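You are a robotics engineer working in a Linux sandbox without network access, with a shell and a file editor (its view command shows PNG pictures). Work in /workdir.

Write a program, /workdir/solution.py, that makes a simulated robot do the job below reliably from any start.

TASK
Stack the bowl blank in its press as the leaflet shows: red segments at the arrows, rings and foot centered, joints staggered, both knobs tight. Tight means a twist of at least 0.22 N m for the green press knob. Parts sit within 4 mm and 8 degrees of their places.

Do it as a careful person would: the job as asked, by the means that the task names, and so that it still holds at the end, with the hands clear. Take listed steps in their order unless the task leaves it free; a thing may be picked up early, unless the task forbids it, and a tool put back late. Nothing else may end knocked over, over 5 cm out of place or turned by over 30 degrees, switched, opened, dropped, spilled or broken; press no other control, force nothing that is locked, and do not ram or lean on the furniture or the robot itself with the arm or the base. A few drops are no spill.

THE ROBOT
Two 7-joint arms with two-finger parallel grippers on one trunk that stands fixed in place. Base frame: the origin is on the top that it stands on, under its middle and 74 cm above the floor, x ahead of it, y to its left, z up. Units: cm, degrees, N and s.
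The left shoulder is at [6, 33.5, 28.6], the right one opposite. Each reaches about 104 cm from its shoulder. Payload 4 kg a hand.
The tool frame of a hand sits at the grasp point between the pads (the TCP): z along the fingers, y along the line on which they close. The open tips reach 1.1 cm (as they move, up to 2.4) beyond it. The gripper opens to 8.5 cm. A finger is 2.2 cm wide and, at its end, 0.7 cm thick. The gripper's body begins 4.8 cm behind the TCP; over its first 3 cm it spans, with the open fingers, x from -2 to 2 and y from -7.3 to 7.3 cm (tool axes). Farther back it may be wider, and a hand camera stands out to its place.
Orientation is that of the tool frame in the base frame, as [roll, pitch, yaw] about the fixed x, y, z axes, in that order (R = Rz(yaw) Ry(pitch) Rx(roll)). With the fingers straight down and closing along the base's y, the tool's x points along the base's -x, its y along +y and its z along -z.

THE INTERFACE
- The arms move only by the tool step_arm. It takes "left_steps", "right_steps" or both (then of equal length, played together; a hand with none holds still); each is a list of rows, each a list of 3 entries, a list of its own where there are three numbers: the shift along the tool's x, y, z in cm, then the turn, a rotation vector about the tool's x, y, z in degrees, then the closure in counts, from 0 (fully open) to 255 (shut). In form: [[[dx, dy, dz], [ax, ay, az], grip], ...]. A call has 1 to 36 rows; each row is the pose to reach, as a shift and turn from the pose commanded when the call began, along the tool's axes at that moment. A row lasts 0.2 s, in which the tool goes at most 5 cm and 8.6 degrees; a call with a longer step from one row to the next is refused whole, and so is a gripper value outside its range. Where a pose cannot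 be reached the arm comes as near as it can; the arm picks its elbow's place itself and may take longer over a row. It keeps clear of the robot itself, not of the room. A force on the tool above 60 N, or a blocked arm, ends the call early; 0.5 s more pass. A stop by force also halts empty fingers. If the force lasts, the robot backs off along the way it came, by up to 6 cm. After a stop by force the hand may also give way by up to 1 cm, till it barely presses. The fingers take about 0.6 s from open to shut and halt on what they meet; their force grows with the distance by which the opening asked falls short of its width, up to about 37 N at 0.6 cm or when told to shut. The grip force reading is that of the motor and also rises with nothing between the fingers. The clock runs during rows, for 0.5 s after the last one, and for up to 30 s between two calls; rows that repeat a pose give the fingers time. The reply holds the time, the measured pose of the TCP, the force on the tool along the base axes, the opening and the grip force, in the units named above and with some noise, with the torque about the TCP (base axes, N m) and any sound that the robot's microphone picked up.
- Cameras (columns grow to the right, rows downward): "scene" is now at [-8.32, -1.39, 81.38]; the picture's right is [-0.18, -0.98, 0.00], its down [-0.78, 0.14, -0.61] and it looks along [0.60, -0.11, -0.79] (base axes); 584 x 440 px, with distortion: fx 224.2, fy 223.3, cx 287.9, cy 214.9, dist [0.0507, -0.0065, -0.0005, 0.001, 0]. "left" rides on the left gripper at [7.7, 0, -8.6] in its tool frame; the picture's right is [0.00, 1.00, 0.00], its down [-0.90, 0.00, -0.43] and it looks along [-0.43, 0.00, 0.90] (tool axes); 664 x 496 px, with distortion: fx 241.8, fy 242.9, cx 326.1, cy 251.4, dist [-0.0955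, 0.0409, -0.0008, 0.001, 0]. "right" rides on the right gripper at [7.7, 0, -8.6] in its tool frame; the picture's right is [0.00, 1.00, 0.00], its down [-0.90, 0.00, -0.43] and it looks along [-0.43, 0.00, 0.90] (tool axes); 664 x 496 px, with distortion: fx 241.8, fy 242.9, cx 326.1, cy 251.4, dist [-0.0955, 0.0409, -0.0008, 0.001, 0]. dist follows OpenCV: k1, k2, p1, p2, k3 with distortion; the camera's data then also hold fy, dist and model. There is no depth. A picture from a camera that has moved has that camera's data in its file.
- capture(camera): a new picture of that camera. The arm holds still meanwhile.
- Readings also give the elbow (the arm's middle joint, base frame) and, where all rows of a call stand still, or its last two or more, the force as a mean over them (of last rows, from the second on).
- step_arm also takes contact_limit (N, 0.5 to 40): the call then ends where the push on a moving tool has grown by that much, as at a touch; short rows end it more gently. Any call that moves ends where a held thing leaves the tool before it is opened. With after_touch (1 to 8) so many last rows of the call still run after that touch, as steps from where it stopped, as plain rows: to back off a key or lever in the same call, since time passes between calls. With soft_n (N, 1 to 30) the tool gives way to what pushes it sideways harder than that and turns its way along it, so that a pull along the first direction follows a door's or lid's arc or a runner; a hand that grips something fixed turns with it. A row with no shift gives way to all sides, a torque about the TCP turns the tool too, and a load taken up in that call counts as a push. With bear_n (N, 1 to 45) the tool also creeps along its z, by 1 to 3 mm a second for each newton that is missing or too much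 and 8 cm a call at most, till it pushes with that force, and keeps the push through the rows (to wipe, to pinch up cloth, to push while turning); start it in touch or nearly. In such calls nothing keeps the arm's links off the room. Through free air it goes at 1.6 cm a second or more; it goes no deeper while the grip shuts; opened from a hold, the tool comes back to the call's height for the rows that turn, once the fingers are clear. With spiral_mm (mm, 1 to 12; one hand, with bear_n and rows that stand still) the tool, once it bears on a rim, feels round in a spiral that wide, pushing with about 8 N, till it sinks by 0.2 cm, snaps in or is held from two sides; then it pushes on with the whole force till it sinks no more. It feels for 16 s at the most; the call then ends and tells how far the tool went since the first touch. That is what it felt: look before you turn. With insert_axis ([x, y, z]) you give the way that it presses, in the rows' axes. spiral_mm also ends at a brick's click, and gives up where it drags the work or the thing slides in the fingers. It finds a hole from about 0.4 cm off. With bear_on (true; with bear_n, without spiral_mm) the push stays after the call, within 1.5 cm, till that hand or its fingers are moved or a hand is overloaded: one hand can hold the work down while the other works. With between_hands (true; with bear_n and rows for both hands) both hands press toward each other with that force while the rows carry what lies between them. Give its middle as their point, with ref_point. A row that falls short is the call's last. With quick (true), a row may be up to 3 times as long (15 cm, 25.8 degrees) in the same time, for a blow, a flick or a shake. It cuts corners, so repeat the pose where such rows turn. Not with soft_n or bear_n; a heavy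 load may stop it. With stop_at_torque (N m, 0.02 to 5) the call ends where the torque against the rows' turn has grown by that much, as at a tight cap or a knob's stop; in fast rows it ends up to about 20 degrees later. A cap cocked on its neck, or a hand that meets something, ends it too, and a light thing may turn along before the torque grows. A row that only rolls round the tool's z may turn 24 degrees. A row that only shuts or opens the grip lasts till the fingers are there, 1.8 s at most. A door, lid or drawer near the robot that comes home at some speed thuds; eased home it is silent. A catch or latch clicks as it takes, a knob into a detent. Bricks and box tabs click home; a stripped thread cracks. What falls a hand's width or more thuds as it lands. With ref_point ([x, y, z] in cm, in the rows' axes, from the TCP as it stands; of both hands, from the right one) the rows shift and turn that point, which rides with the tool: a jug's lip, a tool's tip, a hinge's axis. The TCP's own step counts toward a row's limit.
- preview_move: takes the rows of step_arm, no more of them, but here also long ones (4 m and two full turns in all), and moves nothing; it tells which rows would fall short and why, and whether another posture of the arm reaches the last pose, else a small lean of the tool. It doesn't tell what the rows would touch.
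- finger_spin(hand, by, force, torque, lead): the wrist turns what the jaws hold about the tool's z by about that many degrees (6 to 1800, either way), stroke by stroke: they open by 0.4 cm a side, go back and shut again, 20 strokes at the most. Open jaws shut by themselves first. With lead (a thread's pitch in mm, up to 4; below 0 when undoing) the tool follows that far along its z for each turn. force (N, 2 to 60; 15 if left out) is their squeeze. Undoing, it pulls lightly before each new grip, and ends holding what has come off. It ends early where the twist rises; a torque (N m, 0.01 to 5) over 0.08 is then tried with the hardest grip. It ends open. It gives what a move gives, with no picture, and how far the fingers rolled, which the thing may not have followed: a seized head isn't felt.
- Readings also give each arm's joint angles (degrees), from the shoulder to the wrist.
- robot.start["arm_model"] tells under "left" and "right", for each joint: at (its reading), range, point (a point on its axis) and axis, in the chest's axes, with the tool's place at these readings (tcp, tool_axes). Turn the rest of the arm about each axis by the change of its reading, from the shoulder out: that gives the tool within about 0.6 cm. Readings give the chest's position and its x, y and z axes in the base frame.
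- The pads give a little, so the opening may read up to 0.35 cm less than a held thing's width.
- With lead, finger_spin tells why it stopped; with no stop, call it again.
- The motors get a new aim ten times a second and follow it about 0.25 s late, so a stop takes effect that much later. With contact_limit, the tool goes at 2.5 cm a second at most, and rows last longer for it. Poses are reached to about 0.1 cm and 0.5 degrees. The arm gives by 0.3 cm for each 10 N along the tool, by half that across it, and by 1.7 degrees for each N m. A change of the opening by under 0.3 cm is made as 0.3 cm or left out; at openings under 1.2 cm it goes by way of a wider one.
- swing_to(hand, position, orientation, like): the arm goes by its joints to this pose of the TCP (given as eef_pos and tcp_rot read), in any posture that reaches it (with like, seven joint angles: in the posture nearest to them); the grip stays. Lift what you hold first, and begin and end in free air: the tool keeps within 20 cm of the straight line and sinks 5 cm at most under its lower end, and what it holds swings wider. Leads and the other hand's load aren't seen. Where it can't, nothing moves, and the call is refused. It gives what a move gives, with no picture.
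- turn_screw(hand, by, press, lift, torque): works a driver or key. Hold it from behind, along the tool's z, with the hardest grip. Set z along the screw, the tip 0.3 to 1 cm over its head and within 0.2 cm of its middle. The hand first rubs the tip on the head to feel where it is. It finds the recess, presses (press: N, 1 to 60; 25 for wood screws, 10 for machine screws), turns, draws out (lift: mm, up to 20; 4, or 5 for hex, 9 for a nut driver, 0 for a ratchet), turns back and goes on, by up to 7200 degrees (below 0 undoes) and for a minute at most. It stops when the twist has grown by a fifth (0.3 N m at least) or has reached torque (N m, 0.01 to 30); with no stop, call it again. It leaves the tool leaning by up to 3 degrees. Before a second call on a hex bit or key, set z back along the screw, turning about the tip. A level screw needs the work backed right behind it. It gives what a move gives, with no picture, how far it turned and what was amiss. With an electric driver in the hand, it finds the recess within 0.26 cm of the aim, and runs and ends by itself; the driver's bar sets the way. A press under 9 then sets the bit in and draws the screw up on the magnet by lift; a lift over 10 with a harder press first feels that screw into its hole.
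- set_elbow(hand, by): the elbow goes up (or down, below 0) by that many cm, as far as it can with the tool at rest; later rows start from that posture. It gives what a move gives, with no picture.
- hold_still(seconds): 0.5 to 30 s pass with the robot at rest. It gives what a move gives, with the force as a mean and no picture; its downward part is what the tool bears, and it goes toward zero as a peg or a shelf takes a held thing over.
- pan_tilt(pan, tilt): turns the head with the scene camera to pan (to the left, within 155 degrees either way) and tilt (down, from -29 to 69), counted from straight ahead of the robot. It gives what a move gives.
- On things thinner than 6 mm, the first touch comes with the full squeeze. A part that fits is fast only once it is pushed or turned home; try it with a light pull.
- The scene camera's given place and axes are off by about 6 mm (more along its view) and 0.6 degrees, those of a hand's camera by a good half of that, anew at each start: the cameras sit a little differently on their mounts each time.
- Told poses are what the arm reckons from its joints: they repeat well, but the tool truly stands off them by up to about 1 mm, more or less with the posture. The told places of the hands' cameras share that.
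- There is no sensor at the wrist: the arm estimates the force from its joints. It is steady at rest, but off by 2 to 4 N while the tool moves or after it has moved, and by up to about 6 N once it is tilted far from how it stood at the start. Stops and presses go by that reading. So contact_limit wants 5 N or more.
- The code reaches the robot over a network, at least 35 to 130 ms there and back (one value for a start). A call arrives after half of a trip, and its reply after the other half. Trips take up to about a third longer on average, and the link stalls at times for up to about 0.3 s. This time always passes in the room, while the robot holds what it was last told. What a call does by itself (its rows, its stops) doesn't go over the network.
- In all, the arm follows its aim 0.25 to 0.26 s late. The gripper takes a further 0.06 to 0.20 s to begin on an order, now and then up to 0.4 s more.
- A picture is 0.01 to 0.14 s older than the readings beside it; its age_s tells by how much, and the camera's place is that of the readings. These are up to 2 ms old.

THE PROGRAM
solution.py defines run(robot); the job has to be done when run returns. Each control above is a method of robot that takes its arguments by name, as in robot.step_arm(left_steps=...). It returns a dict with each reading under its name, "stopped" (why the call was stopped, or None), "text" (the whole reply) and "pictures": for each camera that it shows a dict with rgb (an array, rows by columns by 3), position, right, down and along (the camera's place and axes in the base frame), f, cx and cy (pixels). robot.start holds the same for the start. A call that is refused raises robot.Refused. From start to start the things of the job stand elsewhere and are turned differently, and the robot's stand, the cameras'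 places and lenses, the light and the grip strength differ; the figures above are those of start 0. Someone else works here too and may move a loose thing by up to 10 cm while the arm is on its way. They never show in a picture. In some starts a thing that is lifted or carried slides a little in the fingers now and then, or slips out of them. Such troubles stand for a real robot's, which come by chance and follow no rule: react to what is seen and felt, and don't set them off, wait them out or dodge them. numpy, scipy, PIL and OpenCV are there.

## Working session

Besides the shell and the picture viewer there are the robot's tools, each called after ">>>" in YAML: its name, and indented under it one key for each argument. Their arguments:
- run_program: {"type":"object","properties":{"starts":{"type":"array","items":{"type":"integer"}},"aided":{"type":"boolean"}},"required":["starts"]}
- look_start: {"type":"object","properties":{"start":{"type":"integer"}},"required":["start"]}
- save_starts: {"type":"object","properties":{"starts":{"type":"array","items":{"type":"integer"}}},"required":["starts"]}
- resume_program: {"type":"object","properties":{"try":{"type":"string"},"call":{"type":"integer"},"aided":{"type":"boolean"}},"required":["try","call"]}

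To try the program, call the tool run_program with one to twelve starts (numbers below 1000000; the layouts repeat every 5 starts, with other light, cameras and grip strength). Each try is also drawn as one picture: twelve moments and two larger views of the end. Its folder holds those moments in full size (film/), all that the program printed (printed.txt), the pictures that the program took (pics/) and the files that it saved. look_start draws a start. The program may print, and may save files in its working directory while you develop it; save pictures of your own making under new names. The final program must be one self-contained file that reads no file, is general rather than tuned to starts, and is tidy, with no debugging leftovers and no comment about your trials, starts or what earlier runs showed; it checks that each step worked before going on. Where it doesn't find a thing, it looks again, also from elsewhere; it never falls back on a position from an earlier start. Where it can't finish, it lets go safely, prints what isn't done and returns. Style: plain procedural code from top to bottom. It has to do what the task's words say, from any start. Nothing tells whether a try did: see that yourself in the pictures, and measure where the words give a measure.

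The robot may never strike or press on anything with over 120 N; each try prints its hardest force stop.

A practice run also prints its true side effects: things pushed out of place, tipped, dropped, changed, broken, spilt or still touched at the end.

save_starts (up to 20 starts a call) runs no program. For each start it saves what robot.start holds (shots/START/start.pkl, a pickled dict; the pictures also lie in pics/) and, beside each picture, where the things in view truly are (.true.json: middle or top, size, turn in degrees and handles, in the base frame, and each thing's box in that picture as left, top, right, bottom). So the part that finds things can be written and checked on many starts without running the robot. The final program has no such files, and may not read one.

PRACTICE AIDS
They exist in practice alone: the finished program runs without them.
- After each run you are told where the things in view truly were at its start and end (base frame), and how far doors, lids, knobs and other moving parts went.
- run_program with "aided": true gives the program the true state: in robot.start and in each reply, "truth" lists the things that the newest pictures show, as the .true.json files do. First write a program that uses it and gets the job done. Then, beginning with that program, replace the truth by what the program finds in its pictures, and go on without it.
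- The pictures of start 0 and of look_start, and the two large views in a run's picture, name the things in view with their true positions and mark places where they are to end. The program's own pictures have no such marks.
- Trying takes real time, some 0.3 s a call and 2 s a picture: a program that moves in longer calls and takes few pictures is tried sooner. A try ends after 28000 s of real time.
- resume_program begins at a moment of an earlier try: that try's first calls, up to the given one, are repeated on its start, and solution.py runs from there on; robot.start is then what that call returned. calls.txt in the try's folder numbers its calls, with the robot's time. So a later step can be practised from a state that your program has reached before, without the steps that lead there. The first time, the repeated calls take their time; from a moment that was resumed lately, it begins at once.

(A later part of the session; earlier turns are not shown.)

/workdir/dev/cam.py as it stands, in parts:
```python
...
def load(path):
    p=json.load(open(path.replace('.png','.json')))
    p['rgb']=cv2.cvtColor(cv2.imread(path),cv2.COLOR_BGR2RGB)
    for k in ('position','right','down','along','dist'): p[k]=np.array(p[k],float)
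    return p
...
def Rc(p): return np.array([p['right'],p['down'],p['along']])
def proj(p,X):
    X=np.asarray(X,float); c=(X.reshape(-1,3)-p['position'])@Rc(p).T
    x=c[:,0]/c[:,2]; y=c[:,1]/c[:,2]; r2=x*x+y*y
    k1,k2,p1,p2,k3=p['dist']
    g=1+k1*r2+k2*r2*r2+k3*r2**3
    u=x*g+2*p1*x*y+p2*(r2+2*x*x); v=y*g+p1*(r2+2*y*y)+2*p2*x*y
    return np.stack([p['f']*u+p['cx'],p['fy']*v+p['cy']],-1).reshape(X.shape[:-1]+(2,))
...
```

```bash
cd /workdir; cut -c1-420 runs/005_start0/printed.txt | head -85; ls runs/005_start0/pics/*.png
```

```text
move left [60 30 30] err [-0.8  -0.78  0.03] [ 0.1 -0.2  2.3] None t 2.7 j [-23.6, 66.5, -110.3, 63.4, 76.3, 117.5, 175.4] el [40.61, 49.6, 45.91] F [-1.8, -0.5, -1.2] w 8.53 []
move right [ 50 -10  26] err [0.05 0.06 0.01] [-0.3  0.1 -0.4] None t 4.7 j [13.5, 30.0, -23.5, 77.8, 12.1, 74.9, 97.2] el [26.39, -28.7, 65.19] F [-0.6, -1.2, 1.4] w 8.53 []
move right [41.1  3.7 20. ] err [-0.09 -0.09 -0.04] [0.1 0.  0.2] None t 6.2 j [31.5, 34.2, -24.2, 82.8, 14.5, 66.0, 77.2] el [26.3, -21.2, 63.51] F [-0.3, -0.3, 0.5] w 8.53 []
CAP right [41.01, 3.61, 19.96] [179.9, -0.1, 135.2] 8.53
move right [41.1  3.7 20. ] err [-0.04  0.03  0.11] [ 0.3 -0.1  0.2] None t 9.3 j [45.5, 31.8, -0.9, 83.3, 0.4, 64.7, -1.3] el [21.9, -17.63, 64.41] F [-0.2, -0.9, 0.5] w 8.53 []
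CAP right [41.06, 3.73, 20.11] [-179.9, -0.3, 45.2] 8.53
move right [41.1  3.7 20. ] err [ 0.04 -0.01 -0.07] [-0.3  0.  -0.2] None t 12.3 j [58.7, 32.8, 20.6, 83.4, -11.8, 66.1, -81.5] el [18.39, -13.71, 63.8] F [0.7, -0.1, 1.1] w 8.53 []
CAP right [41.14, 3.69, 19.93] [179.8, -0.2, -45.2] 8.53
move right [41.1  3.7 20. ] err [-0.08  0.    0.  ] [ 0.1 -0.1 -0. ] None t 14.3 j [66.5, 34.3, 33.7, 84.2, -19.8, 67.4, -129.8] el [16.11, -11.32, 63.19] F [0.2, -0.6, 0.7] w 8.53 []
CAP right [41.02, 3.7, 20.0] [-179.9, 0.1, -100.0] 8.53
move right [41.1  3.7 20. ] err [0.07 0.   0.04] [-0.   0.   0.2] None t 16.4 j [58.7, 32.7, 20.7, 83.5, -12.1, 66.1, -80.9] el [18.41, -13.69, 63.9] F [0.3, 0.6, 1.6] w 8.53 []
move right [41.1  3.7  9. ] err [ 0.04 -0.07 -0.05] [ 0. -0. -0.] None t 17.9 j [57.2, 40.9, 18.1, 91.6, -15.4, 50.0, -78.3] el [21.49, -10.02, 60.31] F [-1.0, -0.5, 1.7] w 8.53 []
CAP right [41.14, 3.63, 8.95] [-180.0, 0.0, -45.0] 8.53
move right [41.1  3.7 20. ] err [-0.01  0.07  0.07] [ 0. -0. -0.] None t 19.4 j [58.5, 32.6, 20.2, 83.5, -11.8, 66.0, -81.4] el [18.41, -13.79, 63.9] F [1.1, -0.6, -0.7] w 8.53 []
move right [ 45 -15  22] err [-0.04 -0.03  0.  ] [0.2 0.1 0.2] None t 22.4 j [26.7, 21.1, 3.1, 97.2, -1.5, 61.7, 22.1] el [19.82, -26.69, 67.8] F [-1.1, 0.5, 0.9] w 8.53 []
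move right [ 35 -25  15] err [-0.11  0.02 -0.05] [ 0.1 -0.2 -0.2] None t 25.4 j [2.5, 13.5, -15.1, 125.9, 5.3, 40.9, 113.7] el [15.69, -33.1, 69.5] F [0.5, -0.8, 1.5] w 8.53 []
move right [ 25 -22  12] err [ 4.36 -1.27  1.3 ] [  3.1  10.9 -23.6] None t 27.2 j [-6.0, 6.9, -41.5, 144.9, 37.0, 22.6, 97.4] el [10.49, -34.19, 70.4] F [-0.4, -0.3, -0.3] w 8.53 []
CAP right [29.36, -23.27, 13.3] [177.2, 14.1, 165.4] 8.53
PREVIEW right [13.6, -25.7, 4] {'stopped': None, 'text': 'right hand would fall short: row 1, 2 (row 1: joint 4 at its end (1 is at the shoulder); short by 15.9 cm and 59.0 degrees; no clear posture reaches the last pose from here)', 'right hand would fall short': 'row 1, 2 (row 1: joint 4 at its end (1 is at the shoulder); short by 15.9 cm and 59.0 degrees; no clear posture reaches the last pose from here)'}
PREVIEW right [13.6, -25.7, 4] {'stopped': None, 'text': 'right hand would fall short: row 1, 2 (row 1: joint 4 at its end (1 is at the shoulder); short by 16.0 cm and 62.0 degrees; no clear posture reaches the last pose from here)', 'right hand would fall short': 'row 1, 2 (row 1: joint 4 at its end (1 is at the shoulder); short by 16.0 cm and 62.0 degrees; no clear posture reaches the last pose from here)'}
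PREVIEW right [18.3, -30.3, 4] {'stopped': None, 'text': 'right hand would fall short: row 1, 2 (row 1: joint 4 at its end (1 is at the shoulder); short by 13.1 cm and 59.0 degrees; no clear posture reaches the last pose from here)', 'right hand would fall short': 'row 1, 2 (row 1: joint 4 at its end (1 is at the shoulder); short by 13.1 cm and 59.0 degrees; no clear posture reaches the last pose from here)'}
PREVIEW right [18.3, -30.3, 4] {'stopped': None, 'text': 'right hand would fall short: row 1, 2 (row 1: joint 4 at its end (1 is at the shoulder); short by 13.2 cm and 62.0 degrees; no clear posture reaches the last pose from here)', 'right hand would fall short': 'row 1, 2 (row 1: joint 4 at its end (1 is at the shoulder); short by 13.2 cm and 62.0 degrees; no clear posture reaches the last pose from here)'}
PREVIEW right [23, -35, 4] {'stopped': None, 'text': 'right hand would fall short: row 1, 2 (row 1: joint 4 at its end (1 is at the shoulder); short by 13.3 cm and 59.0 degrees; no clear posture reaches the last pose from here; it does with the tool turned by [-1.0, 29.0, 7.0] degrees about the base axes)', 'right hand would fall short': 'row 1, 2 (row 1: joint 4 at its end (1 is at the shoulder); short by 13.3 cm an
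PREVIEW right [23, -35, 4] {'stopped': None, 'text': 'right hand would fall short: row 1, 2 (row 1: joint 4 at its end (1 is at the shoulder); short by 13.3 cm and 61.0 degrees; no clear posture reaches the last pose from here; it does with the tool turned by [-3.0, 27.0, 12.0] degrees about the base axes)', 'right hand would fall short': 'row 1, 2 (row 1: joint 4 at its end (1 is at the shoulder); short by 13.3 cm a
PREVIEW right [18.4, -20.9, 4] {'stopped': None, 'text': 'right hand would fall short: row 1, 2 (row 1: joint 4 at its end (1 is at the shoulder); short by 11.2 cm and 59.0 degrees; no clear posture reaches the last pose from here; it does with the tool turned by [-21.0, 21.0, 0.0] degrees about the base axes)', 'right hand would fall short': 'row 1, 2 (row 1: joint 4 at its end (1 is at the shoulder); short by 11.2 
PREVIEW right [18.4, -20.9, 4] {'stopped': None, 'text': 'right hand would fall short: row 1, 2 (row 1: joint 4 at its end (1 is at the shoulder); short by 11.2 cm and 61.0 degrees; no clear posture reaches the last pose from here)', 'right hand would fall short': 'row 1, 2 (row 1: joint 4 at its end (1 is at the shoulder); short by 11.2 cm and 61.0 degrees; no clear posture reaches the last pose from here)'}
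PREVIEW right [27.7, -30.3, 4] {'stopped': None, 'text': 'right hand would fall short: row 1, 2 (row 1: joint 4 at its end (1 is at the shoulder); short by 7.3 cm and 59.0 degrees; no clear posture reaches the last pose from here; it does with the tool turned by [-1.0, 15.0, 4.0] degrees about the base axes)', 'right hand would fall short': 'row 1, 2 (row 1: joint 4 at its end (1 is at the shoulder); short by 7.3 cm 
PREVIEW right [27.7, -30.3, 4] {'stopped': None, 'text': 'right hand would fall short: row 1, 2 (row 1: joint 4 at its end (1 is at the shoulder); short by 7.3 cm and 61.0 degrees; no clear posture reaches the last pose from here; it does with the tool turned by [-3.0, 27.0, 12.0] degrees about the base axes)', 'right hand would fall short': 'row 1, 2 (row 1: joint 4 at its end (1 is at the shoulder); short by 7.3 cm
PREVIEW right [37.2, -20.8, 4] {'stopped': None, 'text': 'every row is in reach', 'every row is in reach': ''}
PREVIEW right [37.2, -20.8, 4] {'stopped': None, 'text': 'right hand would fall short: row 1, 2 (row 1: joint 4 at its end (1 is at the shoulder); short by 8.2 cm and 61.0 degrees; no clear posture reaches the last pose from here; it does with the tool turned by [-11.0, 11.0, 0.0] degrees about the base axes)', 'right hand would fall short': 'row 1, 2 (row 1: joint 4 at its end (1 is at the shoulder); short by 8.2 cm
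move right [ 12 -16   9] err [17.28 -7.15  4.33] [  2.1  11.2 -33.2] None t 29.0 j [-15.0, 8.4, -52.0, 144.7, 41.1, 24.1, 93.2] el [11.2, -35.19, 70.3] F [-0.6, -1.2, 0.4] w 8.53 []
CAP right [29.28, -23.15, 13.33] [177.2, 14.1, 165.8] 8.53
move right [ 18 -10   9] err [ 10.78 -12.36   4.24] [  1.7  10.6 -31.6] None t 31.3 j [-29.7, 27.4, -86.3, 144.9, 64.6, 45.1, 61.1] el [21.79, -43.29, 66.2] F [-0.4, -0.7, 0.8] w 8.53 []
CAP right [28.78, -22.36, 13.24] [177.5, 14.7, 167.5] 8.53
move right [ 18 -10  11] err [-0.09  0.03  0.04] [-0.1  0.  -0. ] None t 32.9 j [24.6, 31.9, -67.5, 135.1, 53.8, 50.6, 28.2] el [26.09, -24.79, 64.6] F [0.5, -0.1, -0.4] w 8.53 []
CAP right [17.91, -9.97, 11.04] [-179.9, 10.0, 160.0] 8.53
move right [ 30 -25  15] err [ 0.07 -0.09 -0.13] [0.5 0.  0.4] None t 34.7 j [-40.9, 32.7, -92.4, 138.3, 55.1, 54.2, 71.4] el [21.98, -48.49, 64.31] F [-0.6, 0.4, -0.3] w 8.53 []
move right [ 50 -40  25] err [0.   0.   0.12] [-0.1  0.1 -0.2] None t 37.1 j [-49.8, 39.9, -72.5, 88.8, 38.5, 79.9, 64.0] el [22.39, -53.9, 61.2] F [-0.4, -0.6, -0.7] w 8.53 []
move left [63 21 17] err [-0.03 -0.04 -0.05] [ 0.  -0.   0.2] None t 38.7 j [-16.0, 73.9, -96.0, 66.1, 77.4, 101.8, 172.5] el [44.31, 45.31, 40.9] F [-2.5, -2.7, -1.8] w 8.53 []
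CAP left [62.97, 20.96, 16.95] [180.0, 0.0, 135.2] 8.53
move left [63 21 17] err [0.09 0.04 0.26] [-0.6 -0.2 85.8] None t 39.6 j [-13.8, 81.9, -112.1, 66.4, 91.4, 113.0, 175.4] el [46.0, 44.3, 35.09] F [-3.6, -0.8, -2.1] w 8.53 []
CAP left [63.09, 21.04, 17.26] [179.8, 0.5, 130.8] 8.53
move left [63 21 17] err [0.07 0.15 0.73] [-1.200e+00 -1.000e-01  1.758e+02] None t 40.4 j [-12.4, 84.2, -117.8, 66.6, 96.7, 117.3, 175.3] el [46.49, 43.39, 33.41] F [-0.6, 0.2, -2.2] w 8.53 []
CAP left [63.07, 21.15, 17.73] [179.4, 0.5, 130.8] 8.53
move left [63 21 17] err [-0.25 -0.11 -0.84] [-0.1  0.5 -0.2] None t 43.4 j [-16.4, 71.9, -90.9, 66.6, 73.2, 98.1, 83.6] el [43.9, 45.39, 42.2] F [-3.0, -1.3, -2.3] w 8.53 []
CAP left [62.75, 20.89, 16.16] [179.7, -0.4, -135.2] 8.53
move left [68 26  8] err [-0.01 -0.09 -0.03] [-0.2  0.4 -0.2] None t 46.5 j [-17.9, 75.8, -78.9, 59.8, 71.7, 88.0, 5.0] el [44.29, 46.49, 39.51] F [-2.2, -1.2, -1.8] w 8.53 []
CAP left [67.99, 25.91, 7.97] [179.6, 0.1, -45.2] 8.53
move left [66 24 10] err [ 0.04  0.   -0.04] [ 0.1 -0.1  0.2] None t 49.6 j [-16.8, 68.8, -70.5, 64.6, 62.5, 82.7, -87.5] el [43.11, 45.19, 44.3] F [-1.9, -1.0, -3.1] w 8.53 []
CAP left [66.04, 24.0, 9.96] [180.0, -0.1, 45.2] 8.53
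move left [69 27 12] err [-0.04 -0.1   0.14] [ 0.3 -0.2 -0.2] None t 51.3 j [-5.2, 58.9, -52.8, 86.9, 91.2, 77.1, -120.3] el [41.6, 37.11, 50.69] F [-0.9, -2.6, -1.9] w 8.53 []
CAP left [68.96, 26.9, 12.14] [-179.9, -40.3, 44.7] 8.53
move left [60 18 22] err [0.03 0.14 0.  ] [-0.3 -0.1  0.4] None t 53.2 j [-13.8, 57.0, -75.1, 67.2, 54.0, 90.4, -94.5] el [39.71, 42.31, 52.0] F [-1.6, -1.6, -2.0] w 8.53 []
move left [41.1  3.7 20. ] err [-0.04  0.05 -0.05] [ 0.3 -0.1  0. ] None t 55.1 j [-0.4, 48.6, -76.2, 92.1, 48.3, 78.5, -127.1] el [37.09, 34.2, 56.9] F [-1.7, -1.9, -2.3] w 8.53 []
CAP left [41.06, 3.75, 19.95] [-179.9, -0.3, 45.0] 8.53
move left [41.1  3.7 20. ] err [-0.01 -0.02  0.1 ] [-0.1  0.5 -0.3] None t 58.2 j [-1.3, 61.8, -93.9, 91.6, 61.2, 92.6, -46.7] el [42.8, 35.0, 49.0] F [-1.0, -3.1, -2.4] w 8.53 []
CAP left [41.09, 3.68, 20.1] [179.6, 0.3, -45.3] 8.53
move left [41.1  3.7 20. ] err [-0.03  0.   -0.01] [-0.1 -0.1 -0.2] None t 61.2 j [-0.3, 67.3, -100.8, 92.2, 66.6, 99.0, 39.3] el [44.6, 34.49, 45.41] F [-1.0, -2.2, -1.9] w 8.53 []
CAP left [41.07, 3.7, 19.99] [-179.9, 0.0, -135.2] 8.53
move left [ 25 -12  20] err [ 0.07 -0.09 -0.01] [ 0.1 -0.2  0.6] None t 64.3 j [29.7, 53.6, -78.4, 85.5, 52.7, 83.6, -64.7] el [35.59, 17.28, 54.1] F [-1.2, -0.4, -3.3] w 8.53 []
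CAP left [25.07, -12.09, 19.99] [-179.8, -0.1, -44.4] 8.53
PREVIEW left [7.6, -19.5, 4] {'stopped': None, 'text': 'every row is in reach', 'every row is in reach': ''}
PREVIEW left [7.6, -19.5, 4] {'stopped': None, 'text': 'every row is in reach', 'every row is in reach': ''}
PREVIEW left [7.6, -19.5, 4] {'stopped': None, 'text': 'left hand would fall short: row 1, 2 (row 1: the arm would meet the other arm; short by 2.9 cm and 7.0 degrees; no clear posture reaches the last pose from here; it does with the tool turned by [-11.0, -11.0, 0.0] degrees about the base axes)', 'left hand would fall short': 'row 1, 2 (row 1: the arm would meet the other arm; short by 2.9 cm and 7.0 degrees; no c
PREVIEW left [7.6, -19.5, 4] {'stopped': None, 'text': 'every row is in reach', 'every row is in reach': ''}
PREVIEW left [13.3, -13.7, 4] {'stopped': None, 'text': 'every row is in reach', 'every row is in reach': ''}
PREVIEW left [13.3, -13.7, 4] {'stopped': None, 'text': 'every row is in reach', 'every row is in reach': ''}
PREVIEW left [13.3, -13.7, 4] {'stopped': None, 'text': 'every row is in reach', 'every row is in reach': ''}
PREVIEW left [13.3, -13.7, 4] {'stopped': None, 'text': 'every row is in reach', 'every row is in reach': ''}
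PREVIEW left [13.6, -25.7, 4] {'stopped': None, 'text': 'every row is in reach', 'every row is in reach': ''}
PREVIEW left [13.6, -25.7, 4] {'stopped': None, 'text': "left hand would fall short: row 1, 2 (row 1: the arm would meet the robot's body; short by 2.6 cm and 0.0 degrees; no clear posture reaches the last pose from here; it does with the tool turned by [-21.0, 21.0, 0.0] degrees about the base axes)", 'left hand would fall short': "row 1, 2 (row 1: the arm would meet the robot's body; short by 2.6 cm and 0.0 degrees
PREVIEW left [13.6, -25.7, 4] {'stopped': None, 'text': 'left hand would fall short: row 1, 2 (row 1: the arm would meet the other arm; short by 3.5 cm and 9.0 degrees; no clear posture reaches the last pose from here; it does with the tool turned by [-15.0, 0.0, 0.0] degrees about the base axes)', 'left hand would fall short': 'row 1, 2 (row 1: the arm would meet the other arm; short by 3.5 cm and 9.0 degrees; no cl
PREVIEW left [13.6, -25.7, 4] {'stopped': None, 'text': 'left hand would fall short: row 1, 2 (row 1: the arm would meet the other arm; short by 1.5 cm and 7.0 degrees; no clear posture reaches the last pose from here; it does with the tool turned by [-15.0, 0.0, 0.0] degrees about the base axes)', 'left hand would fall short': 'row 1, 2 (row 1: the arm would meet the other arm; short by 1.5 cm and 7.0 degrees; no cl
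PREVIEW left [23, -35, 4] {'stopped': None, 'text': 'every row is in reach', 'every row is in reach': ''}
PREVIEW left [23, -35, 4] {'stopped': None, 'text': 'every row is in reach', 'every row is in reach': ''}
PREVIEW left [23, -35, 4] {'stopped': None, 'text': 'every row is in reach', 'every row is in reach': ''}
PREVIEW left [23, -35, 4] {'stopped': None, 'text': 'every row is in reach', 'every row is in reach': ''}
move left [40 -5 25] err [ 0.08 -0.04 -0.11] [-0.2  0.4 -0.4] None t 67.0 j [13.1, 59.1, -91.0, 75.3, 59.8, 98.2, -0.6] el [41.09, 26.1, 50.69] F [-1.9, -0.5, -2.5] w 8.53 []
move left [50  0 25] err [-3.06 -1.83  1.09] [21.1 -2.2 -0.3] stopped in row 8 (left hand): the arm was blocked (upper arm on something outside); the commanded pose is now the measured one t 69.9 j [-25.3, 76.8, -106.9, 103.1, 66.3, 54.5, 11.3] el [42.31, 51.7, 38.79] F [-3.6, -2.8, -1.7] w 8.53 []
move right [ 50 -22  22] err [-0.03  0.02 -0.02] [-0.1  0.  -0.1] None t 71.7 j [-24.3, 40.2, -66.3, 90.9, 38.0, 74.3, 42.1] el [29.99, -44.79, 61.1] F [-0.1, -1.1, -1.0] w 8.53 []
CAP left [46.95, -1.83, 26.09] [-176.8, -48.8, -93.1] 8.53
move right [ 50 -22  22] err [0.03 0.01 0.05] [ 0.1 -0.  -0.1] None t 73.1 j [-24.3, 40.2, -66.4, 90.8, 37.9, 74.3, 42.2] el [30.01, -44.91, 61.1] F [-0.9, -0.1, -0.8] w 2.84 []
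2.84
CAP left [46.95, -1.83, 26.08] [-176.8, -48.8, -93.1] 8.53
move right [ 50 -22  22] err [-0.04  0.07 -0.01] [0.2 0.  0.3] None t 77.3 j [-13.9, 30.5, -42.8, 91.4, 21.8, 66.7, -33.4] el [26.19, -38.71, 65.1] F [0.2, -0.7, -0.6] w 2.84 []
runs/005_start0/pics/000_left.png
runs/005_start0/pics/000_right.png
runs/005_start0/pics/000_scene.png
runs/005_start0/pics/005_right.png
runs/005_start0/pics/007_right.png
runs/005_start0/pics/010_right.png
runs/005_start0/pics/012_right.png
runs/005_start0/pics/016_right.png
runs/005_start0/pics/022_right.png
runs/005_start0/pics/036_right.png
runs/005_start0/pics/039_right.png
runs/005_start0/pics/041_right.png
runs/005_start0/pics/046_left.png
runs/005_start0/pics/048_left.png
runs/005_start0/pics/050_left.png
runs/005_start0/pics/053_left.png
runs/005_start0/pics/055_left.png
runs/005_start0/pics/058_left.png
runs/005_start0/pics/060_left.png
runs/005_start0/pics/064_left.png
runs/005_start0/pics/066_left.png
runs/005_start0/pics/069_left.png
runs/005_start0/pics/071_left.png
runs/005_start0/pics/092_left.png
runs/005_start0/pics/096_left.png
runs/005_start0/pics/098_left.png
runs/005_start0/pics/101_left.png
runs/005_start0/pics/102_right.png
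```

```bash
cd /workdir; cat > dev/sheet.py <<'EOF'
import sys,cv2,numpy as np
def sheet(fs,out,cols=3,scale=1.0,label=True):
    ims=[]
    for f in fs:
        im=cv2.imread(f) if isinstance(f,str) else f
        if scale!=1: im=cv2.resize(im,None,fx=scale,fy=scale,interpolation=cv2.INTER_AREA if scale<1 else cv2.INTER_CUBIC)
        if label and isinstance(f,str): cv2.putText(im,f.split('/')[-1][:-4],(5,18),0,0.6,(0,255,255),2)
        ims.append(im)
    h=max(i.shape[0] for i in ims); w=max(i.shape[1] for i in ims)
    ims=[cv2.copyMakeBorder(i,0,h-i.shape[0],0,w-i.shape[1],0) for i in ims]
    while len(ims)%cols: ims.append(np.zeros_like(ims[0]))
    cv2.imwrite(out,np.vstack([np.hstack(ims[i:i+cols]) for i in range(0,len(ims),cols)]))
if __name__=='__main__':
    import glob
    d=sys.argv[1]; cols=int(sys.argv[2]); sc=float(sys.argv[3])
    fs=[sorted(glob.glob(f'{d}/pics/{int(a):03d}_*.png'))[0] for a in sys.argv[4:]]
    sheet(fs,'v/a.png',cols,sc)
EOF
python3 dev/sheet.py runs/005_start0 3 1 55 58 60 92 96 98 101 102 41
```

```text
(no output)
```

View /workdir/v/a.png

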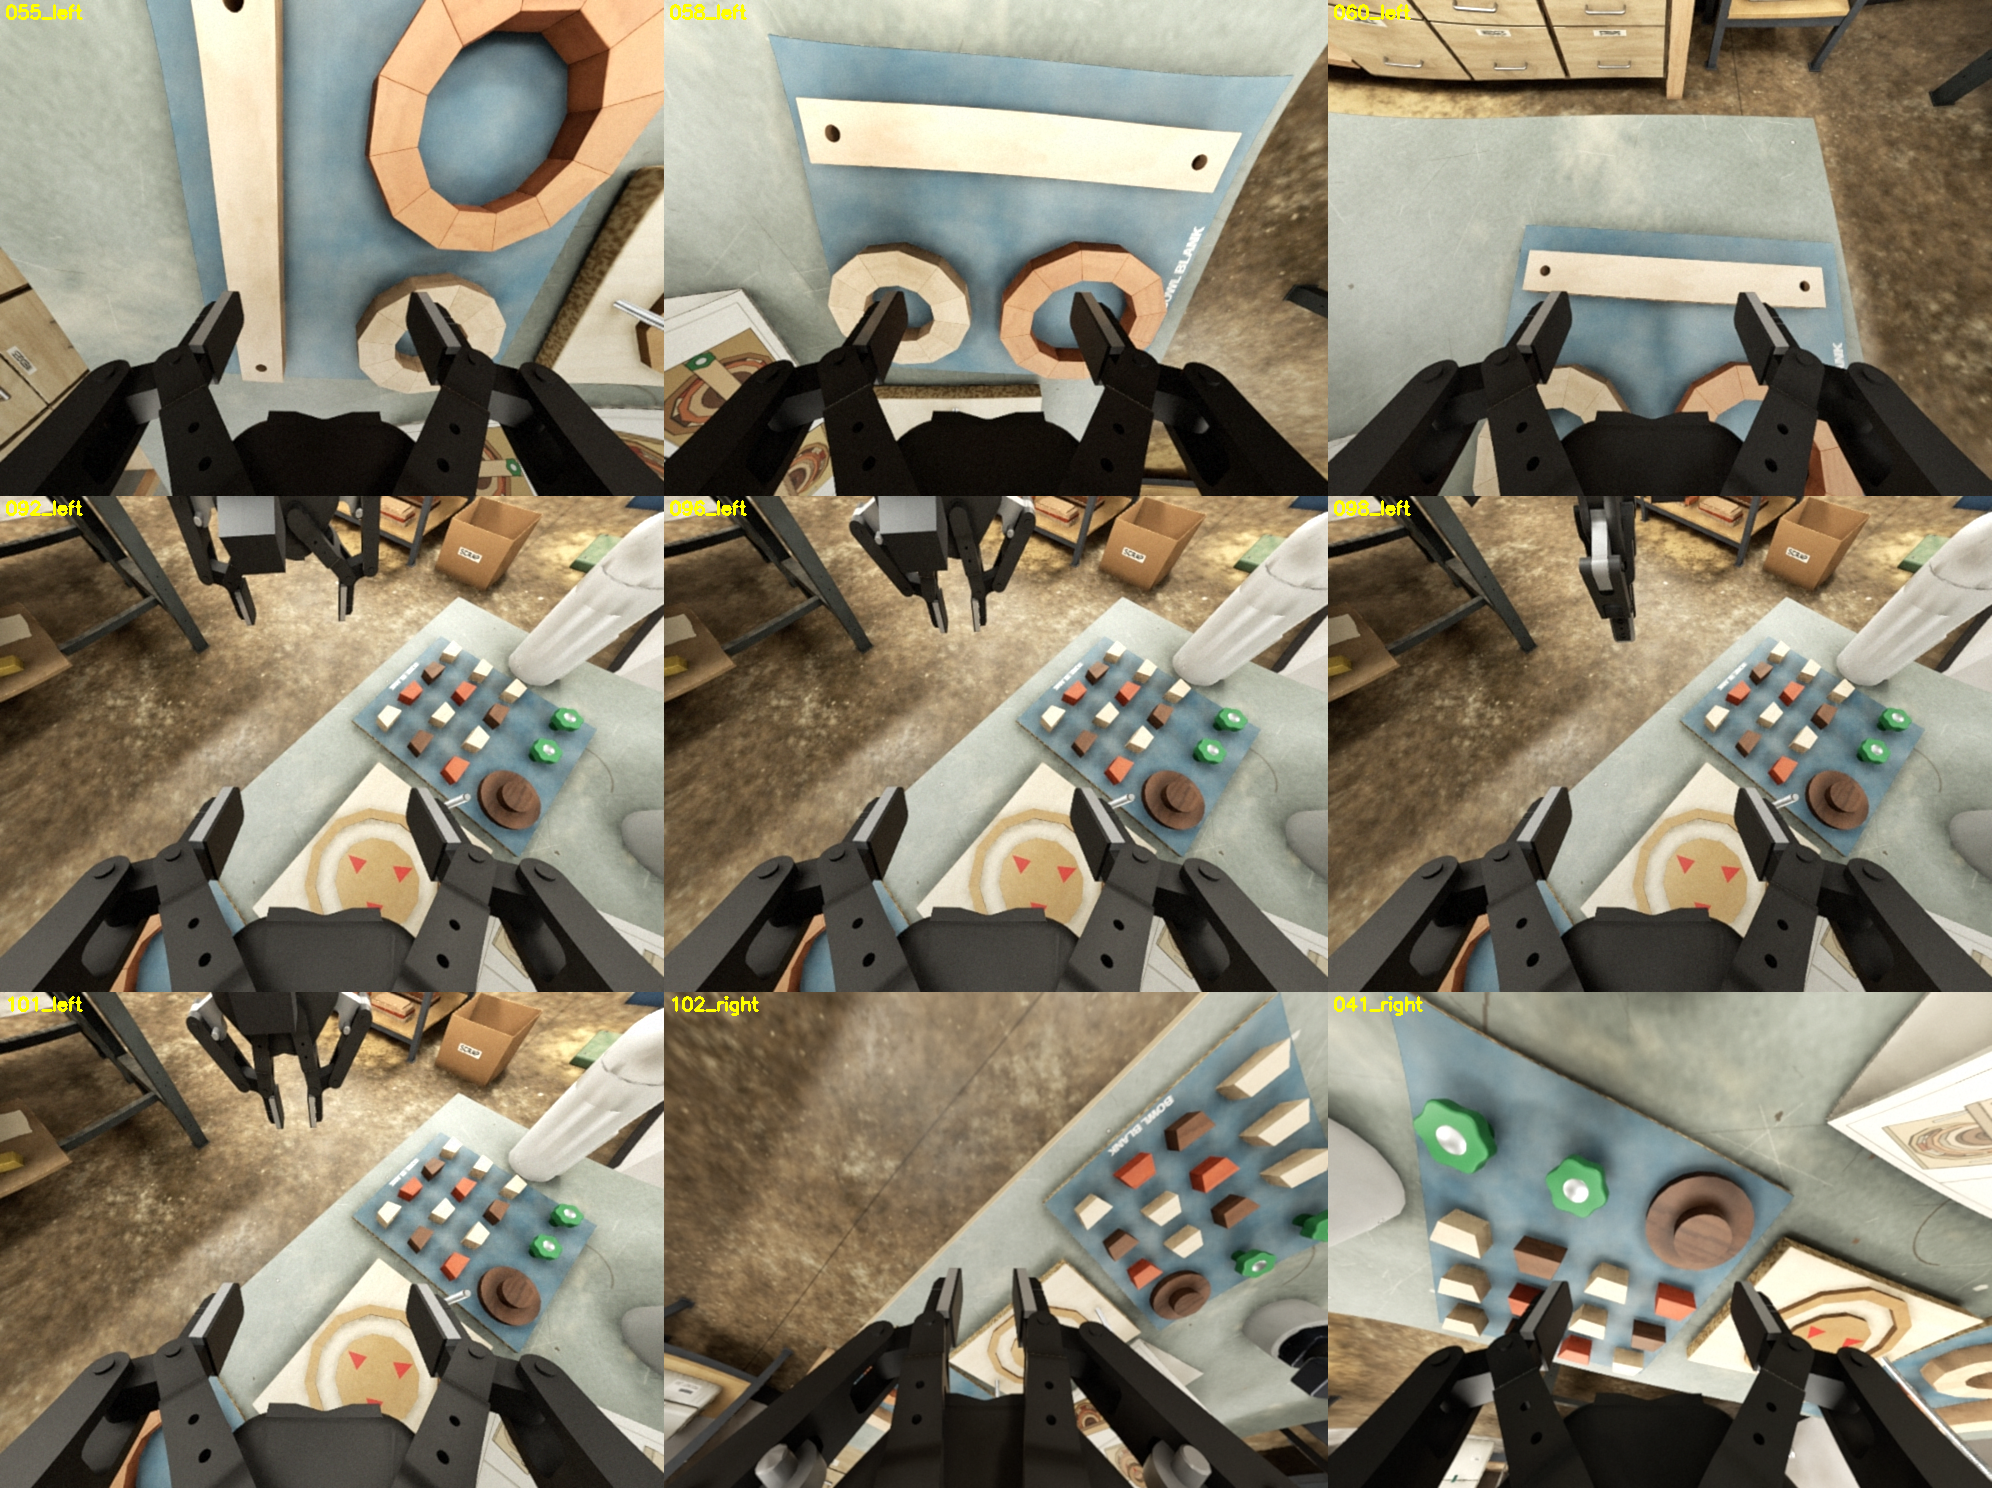

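```bash
cd /workdir; cat > dev/ba.py <<'EOF'
import sys; sys.path.insert(0,'dev')
from cam import *
from scipy.spatial.transform import Rotation as Rot
from scipy.optimize import least_squares
def rot(v): return cv2.Rodrigues(np.radians(np.asarray(v,float)))[0]
def corr(p,m,e=np.zeros(6)):
    R=Rc(p).T; R2=rot(e[3:])@R@rot(m[3:]); q=dict(p)
    q['position']=p['position']+R@m[:3]+e[:3]; q['right'],q['down'],q['along']=R2.T
    return q
def ngon(n,ap,ph=0):
    a=np.radians(ph+(np.arange(n)+.5)*360/n); return np.c_[np.cos(a),np.sin(a)]*ap/np.cos(np.pi/n)
def place(poly,x,y,yaw):
    c,s=np.cos(np.radians(yaw)),np.sin(np.radians(yaw)); return poly@np.array([[c,s],[-s,c]])+[x,y]
def edges(poly,z0,z1,k,hole=False,bottom=True,vert=False):
    """points, tangents, facing normal (zero: always seen)"""
    a=poly;b=np.roll(poly,-1,0); f=(np.arange(k)+1)/(k+1) if k>1 else np.array([.5])
    t=b-a; t=t/np.linalg.norm(t,axis=1)[:,None]; n=np.c_[t[:,1],-t[:,0]]*(-1 if hole else 1)
    P=(a[:,None]+(b-a)[:,None]*f[None,:,None]).reshape(-1,2); T=np.repeat(t,k,0); N=np.repeat(n,k,0); o=np.zeros((len(P),1))
    out=[np.c_[P,o+z1,T,o,0*N,o]]
    if bottom: out.append(np.c_[P,o+z0,T,o,N,o])
    return np.vstack(out)
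def grip_mask(p):
    m=np.ones(p['rgb'].shape[:2],np.uint8)
    cv2.fillPoly(m,[np.array([[0,400],[170,310],[215,275],[255,275],[255,385],[395,385],[395,275],[435,275],[480,310],[664,400],[664,496],[0,496]])],0)
    return m
def match(p,E,r,thr=6):
    P,T,N=E[:,:3],E[:,3:6],E[:,6:9]
    v=p['position']-P; v/=np.linalg.norm(v,axis=1)[:,None]
    ok=((N*v).sum(1)>0.25)|(np.abs(N).sum(1)==0)
    ok&=(-v@p['along'])>0.5
    uv=proj(p,P); t=proj(p,P+0.01*T)-uv; t/=np.linalg.norm(t,axis=1)[:,None]; n=np.c_[t[:,1],-t[:,0]]
    h,w=p['rgb'].shape[:2]
    ok&=(uv[:,0]>6)&(uv[:,0]<w-7)&(uv[:,1]>6)&(uv[:,1]<h-7)
    iu=np.clip(np.nan_to_num(uv),0,[w-1,h-1]).astype(int); ok&=grip_mask(p)[iu[:,1],iu[:,0]]>0
    idx=np.nonzero(ok)[0]
    if len(idx)==0: return idx,np.zeros((0,2)),np.zeros((0,2))
    uv,n,t=uv[idx],n[idx],t[idx]
    s=np.arange(-r-1,r+1.01,0.25); img=p['rgb'].astype(np.float32); prof=0
    for d in (-1,0,1):
        g=(uv[:,None]+s[None,:,None]*n[:,None]+d*t[:,None]).astype(np.float32)
        prof=prof+cv2.remap(img,g[...,0],g[...,1],cv2.INTER_CUBIC)/3
    g=np.linalg.norm(prof[:,4:]-prof[:,:-4],axis=2); s=s[2:-2]
    pk=(g[:,1:-1]>=g[:,:-2])&(g[:,1:-1]>g[:,2:])
    sc=np.where(pk,np.sqrt(g[:,1:-1])*np.exp(-0.5*(s[1:-1]/(0.6*r))**2),0); j=sc.argmax(1)+1; i=np.arange(len(g))
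    a,b,c=g[i,j-1],g[i,j],g[i,j+1]; off=s[j]+0.25*0.5*(a-c)/np.minimum(a-2*b+c,-1e-6)
    good=(sc.max(1)>0)&(b>thr)
    return idx[good],(uv+off[:,None]*n)[good],n[good]
def solve(views,model,g0,fixed=(),mounts=None,radii=(5,4,3,2,1.5,1.5),free_mount=True,esig=(0.05,0.05),prior={}):
    names=[k for k in g0 if k not in fixed]; hands=sorted({v['hand'] for v in views})
    x=np.r_[[g0[k] for k in names],np.concatenate([(mounts or {}).get(h,np.zeros(6)) for h in hands]),np.zeros(6*len(views))]; x0=x.copy()
    ng=len(names); nm=6*len(hands)
    def unpack(x):
        g=dict(g0); g.update(zip(names,x[:ng])); m={h:x[ng+6*i:ng+6*i+6] for i,h in enumerate(hands)}
        return g,m,[corr(v,m[v['hand']],x[ng+nm+6*i:ng+nm+6*i+6]) for i,v in enumerate(views)]
    for r in radii:
        g,m,C=unpack(x); E=model(g); M=[match(c,E,r) for c in C]
        def res(x):
            g,m,C=unpack(x); E=model(g)
            o=[((proj(c,E[i,:3])-q)*n).sum(1) for c,(i,q,n) in zip(C,M) if len(i)]
            o=np.concatenate(o); s=max(0.3,r/4); o=np.sign(o)*s*np.sqrt(np.log1p((o/s)**2))
            e=x[ng+nm:].reshape(-1,6)/np.array([esig[0]]*3+[esig[1]]*3)
            return np.r_[o,e.ravel(),(x-x0)[ng:ng+nm]/(0.4 if free_mount else 0.003),[(g[k]-g0[k])/prior.get(k,3) for k in names]]
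        x=least_squares(res,x,max_nfev=6).x
    g,m,C=unpack(x); E=model(g)
    print({k:round(float(v),3) for k,v in g.items()}); print({h:np.round(v,3).tolist() for h,v in m.items()})
    for i,(c,(j,q,n)) in enumerate(zip(C,M)):
        o=((proj(c,E[j,:3])-q)*n).sum(1) if len(j) else np.zeros(1)
        print(c['name'],len(j),'mad %.2f'%np.median(abs(o)),np.round(x[ng+nm+6*i:ng+nm+6*i+6],2))
    return g,m,C
def V(run,n):
    import glob
    f=glob.glob(f'runs/{run:03d}_*/pics/{n:03d}_*.png')[0]; p=load(f); p['hand']=f.split('_')[-1][:-4]; p['name']=f'{run}/{n}'; return p
def draw(c,E,sc=3,pad=12):
    P,N=E[:,:3],E[:,6:9]; v=c['position']-P; v/=np.linalg.norm(v,axis=1)[:,None]
    ok=(((N*v).sum(1)>0)|(np.abs(N).sum(1)==0))&((-v@c['along'])>0.4)
    uv=proj(c,P[ok]); h,w=c['rgb'].shape[:2]
    lo=np.clip(uv.min(0)-pad,0,[w-20,h-20]).astype(int); hi=np.clip(uv.max(0)+pad,lo+20,[w,h]).astype(int)
    im=cv2.resize(c['rgb'][lo[1]:hi[1],lo[0]:hi[0],::-1],None,fx=sc,fy=sc,interpolation=cv2.INTER_CUBIC)
    for q in (uv-lo+0.5)*sc-0.5: cv2.circle(im,tuple((q*16).astype(int).tolist()),16,(255,0,255),-1,cv2.LINE_AA,4)
    return im
EOF
cat > dev/ba_press.py <<'EOF'
from ba import *
from sheet import sheet
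views=[V(5,5),V(5,7),V(5,10),V(5,12),V(5,16),V(4,47),V(4,42),V(4,40),V(3,26),V(3,24),V(3,30),V(5,66),V(5,69),V(5,71),V(5,64)][:]
def model(g):
    pl=lambda p:place(p,g['x'],g['y'],g['yaw'])
    E=[edges(pl(ngon(12,g['fo'])),g['zb'],g['zf'],5),edges(pl(ngon(12,g['fi'])),g['zb'],g['zf'],5,hole=True),edges(pl(ngon(12,g['di'])),g['zb'],g['zd'],4),
       edges(pl(np.array([[1,-1],[1,1],[-1,1],[-1,-1]])*[g['L'],g['W']]),0,g['zb'],14)]
    for a in (-90,30,150):
        E.append(edges(pl(place(np.array([[g['a1'],0],[g['a0'],g['aw']],[g['a0'],-g['aw']]]),0,0,a)),0,g['zd']+0.01,4,bottom=False))
    return np.vstack(E)
g=dict(x=41.1,y=3.7,yaw=48,fo=9.3,fi=7.98,di=5.38,zb=1.6,zf=2.0,zd=1.9,L=13.5,W=10,a1=5.0,a0=2.7,aw=1.08)
g,m,C=solve(views,model,g)
import pickle; pickle.dump((g,m),open('dev/press0.pkl','wb'))
sheet([draw(C[i],model(g),2) for i in (4,6,7,11)],'v/a.png',2)
EOF
time python3 dev/ba_press.py
```

```text
{'x': 41.036, 'y': 3.691, 'yaw': 47.714, 'fo': 9.224, 'fi': 7.896, 'di': 5.346, 'zb': 1.914, 'zf': 2.495, 'zd': 2.48, 'L': 13.464, 'W': 9.979, 'a1': 4.998, 'a0': 2.618, 'aw': 1.092}
{'left': [0.119, -0.053, -0.089, -0.088, -0.043, -0.283], 'right': [0.132, 0.017, -0.406, 0.084, 0.067, 0.085]}
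5/5 290 mad 0.12 [ 0.01 -0.01 -0.01 -0.01 -0.   -0.  ]
5/7 291 mad 0.13 [-0.   -0.01 -0.01 -0.   -0.    0.  ]
5/10 289 mad 0.13 [-0.01 -0.   -0.01  0.   -0.   -0.  ]
5/12 293 mad 0.12 [-0.01  0.01 -0.01  0.01  0.    0.  ]
5/16 248 mad 0.17 [-0.03 -0.03 -0.02  0.   -0.    0.01]
4/47 259 mad 0.16 [-0.02 -0.01  0.01 -0.01  0.01 -0.  ]
4/42 108 mad 0.60 [-0.13  0.02  0.09  0.02  0.06  0.02]
4/40 192 mad 0.21 [ 0.14 -0.05 -0.1  -0.04 -0.06 -0.04]
3/26 299 mad 0.09 [-0.02  0.01  0.01  0.    0.01 -0.  ]
3/24 285 mad 0.17 [ 0.    0.02  0.    0.01 -0.    0.  ]
3/30 240 mad 0.18 [-0.03 -0.02  0.02  0.    0.01  0.01]
5/66 288 mad 0.14 [ 0.01  0.02 -0.01  0.01 -0.01 -0.  ]
5/69 291 mad 0.14 [ 0.03  0.03 -0.    0.02 -0.02 -0.  ]
5/71 320 mad 0.17 [-0.01  0.    0.01  0.01 -0.    0.  ]
5/64 289 mad 0.14 [ 0.06  0.03 -0.    0.02 -0.03  0.  ]
real	0m16.125s
user	0m22.503s
sys	0m0.336s
```

View /workdir/v/a.png

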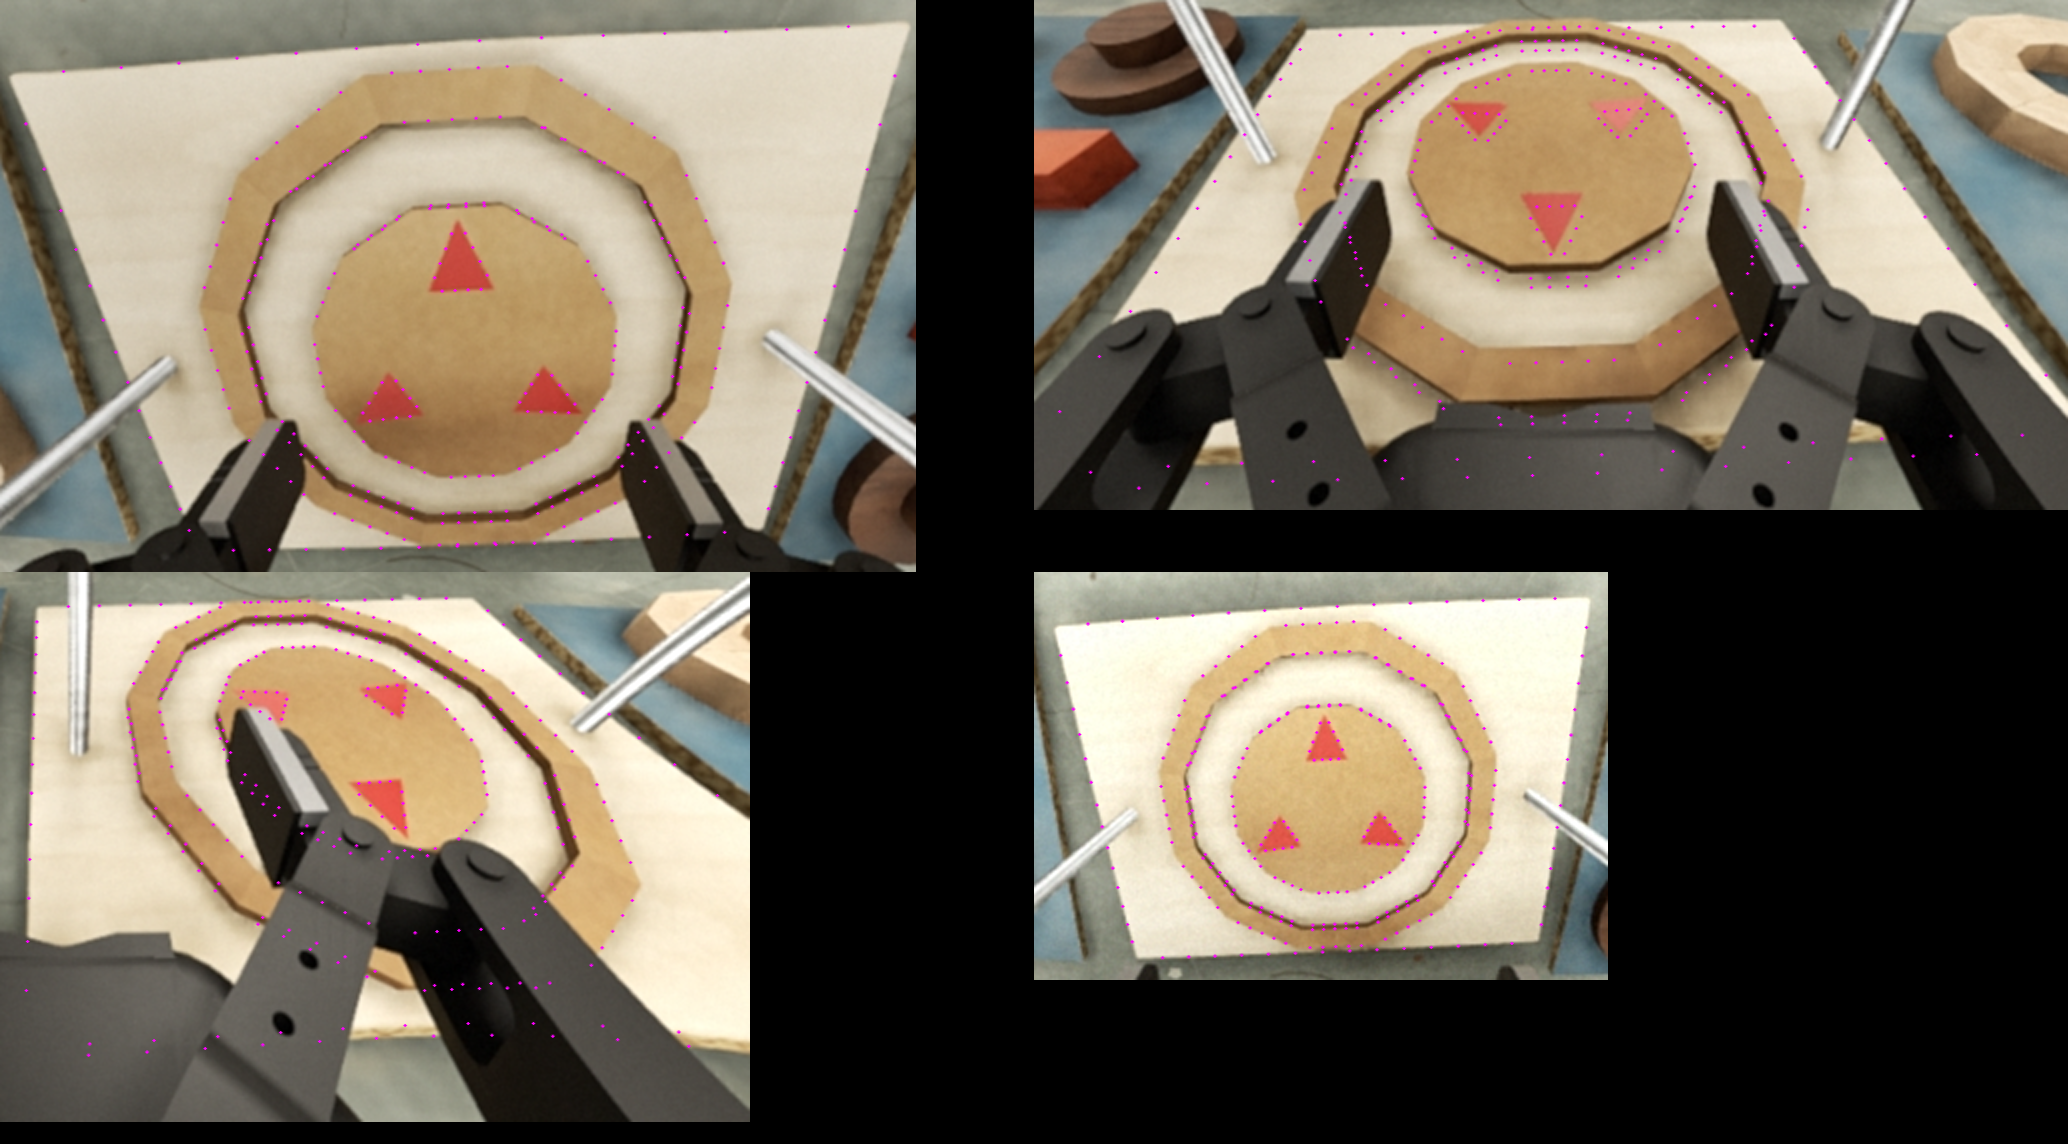

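```bash
cd /workdir; sed -i 's/^g=dict(x=41.1.*/g=dict(x=41.04,y=3.7,yaw=47.7,fo=9.25,fi=7.92,di=5.35,zb=2.2,zf=2.7,zd=2.7,L=13.5,W=10,a1=5.0,a0=2.6,aw=1.1)/; s/g,m,C=solve(views,model,g)/g,m,C=solve(views,model,g,radii=(8,6,5,4,3,2,1.5,1.5))/' dev/ba_press.py; time python3 dev/ba_press.py
```

```text
{'x': 41.023, 'y': 3.688, 'yaw': 47.845, 'fo': 9.215, 'fi': 7.888, 'di': 5.338, 'zb': 2.112, 'zf': 2.689, 'zd': 2.677, 'L': 13.444, 'W': 9.966, 'a1': 4.992, 'a0': 2.614, 'aw': 1.093}
{'left': [0.106, 0.023, -0.237, -0.082, 0.0, -0.378], 'right': [0.149, 0.1, -0.56, 0.087, 0.083, -0.069]}
5/5 290 mad 0.13 [-0.01 -0.02 -0.02 -0.01  0.   -0.01]
5/7 290 mad 0.13 [-0.02 -0.01 -0.01  0.    0.01  0.  ]
5/10 289 mad 0.13 [-0.01  0.   -0.02  0.   -0.   -0.  ]
5/12 293 mad 0.12 [-0.01  0.01 -0.02  0.    0.    0.  ]
5/16 248 mad 0.16 [-0.02 -0.02 -0.01  0.   -0.    0.  ]
4/47 259 mad 0.15 [-0.04 -0.02  0.01 -0.01  0.01 -0.  ]
4/42 238 mad 0.21 [ 0.04 -0.02  0.03 -0.   -0.01 -0.  ]
4/40 192 mad 0.17 [ 0.02  0.01 -0.    0.01 -0.01 -0.01]
3/26 299 mad 0.08 [-0.03  0.01  0.    0.01  0.01 -0.01]
3/24 285 mad 0.17 [-0.01  0.01 -0.01  0.01  0.01  0.  ]
3/30 240 mad 0.19 [ 0.01 -0.03  0.03  0.   -0.02 -0.01]
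5/66 288 mad 0.13 [ 0.    0.02 -0.01  0.01 -0.   -0.  ]
5/69 291 mad 0.13 [ 0.03  0.03 -0.    0.02 -0.01  0.  ]
5/71 320 mad 0.17 [ 0.01 -0.01  0.02  0.01 -0.01 -0.  ]
5/64 289 mad 0.14 [ 0.05  0.02 -0.01  0.01 -0.03  0.01]
real	0m19.950s
user	0m28.826s
sys	0m0.236s
```

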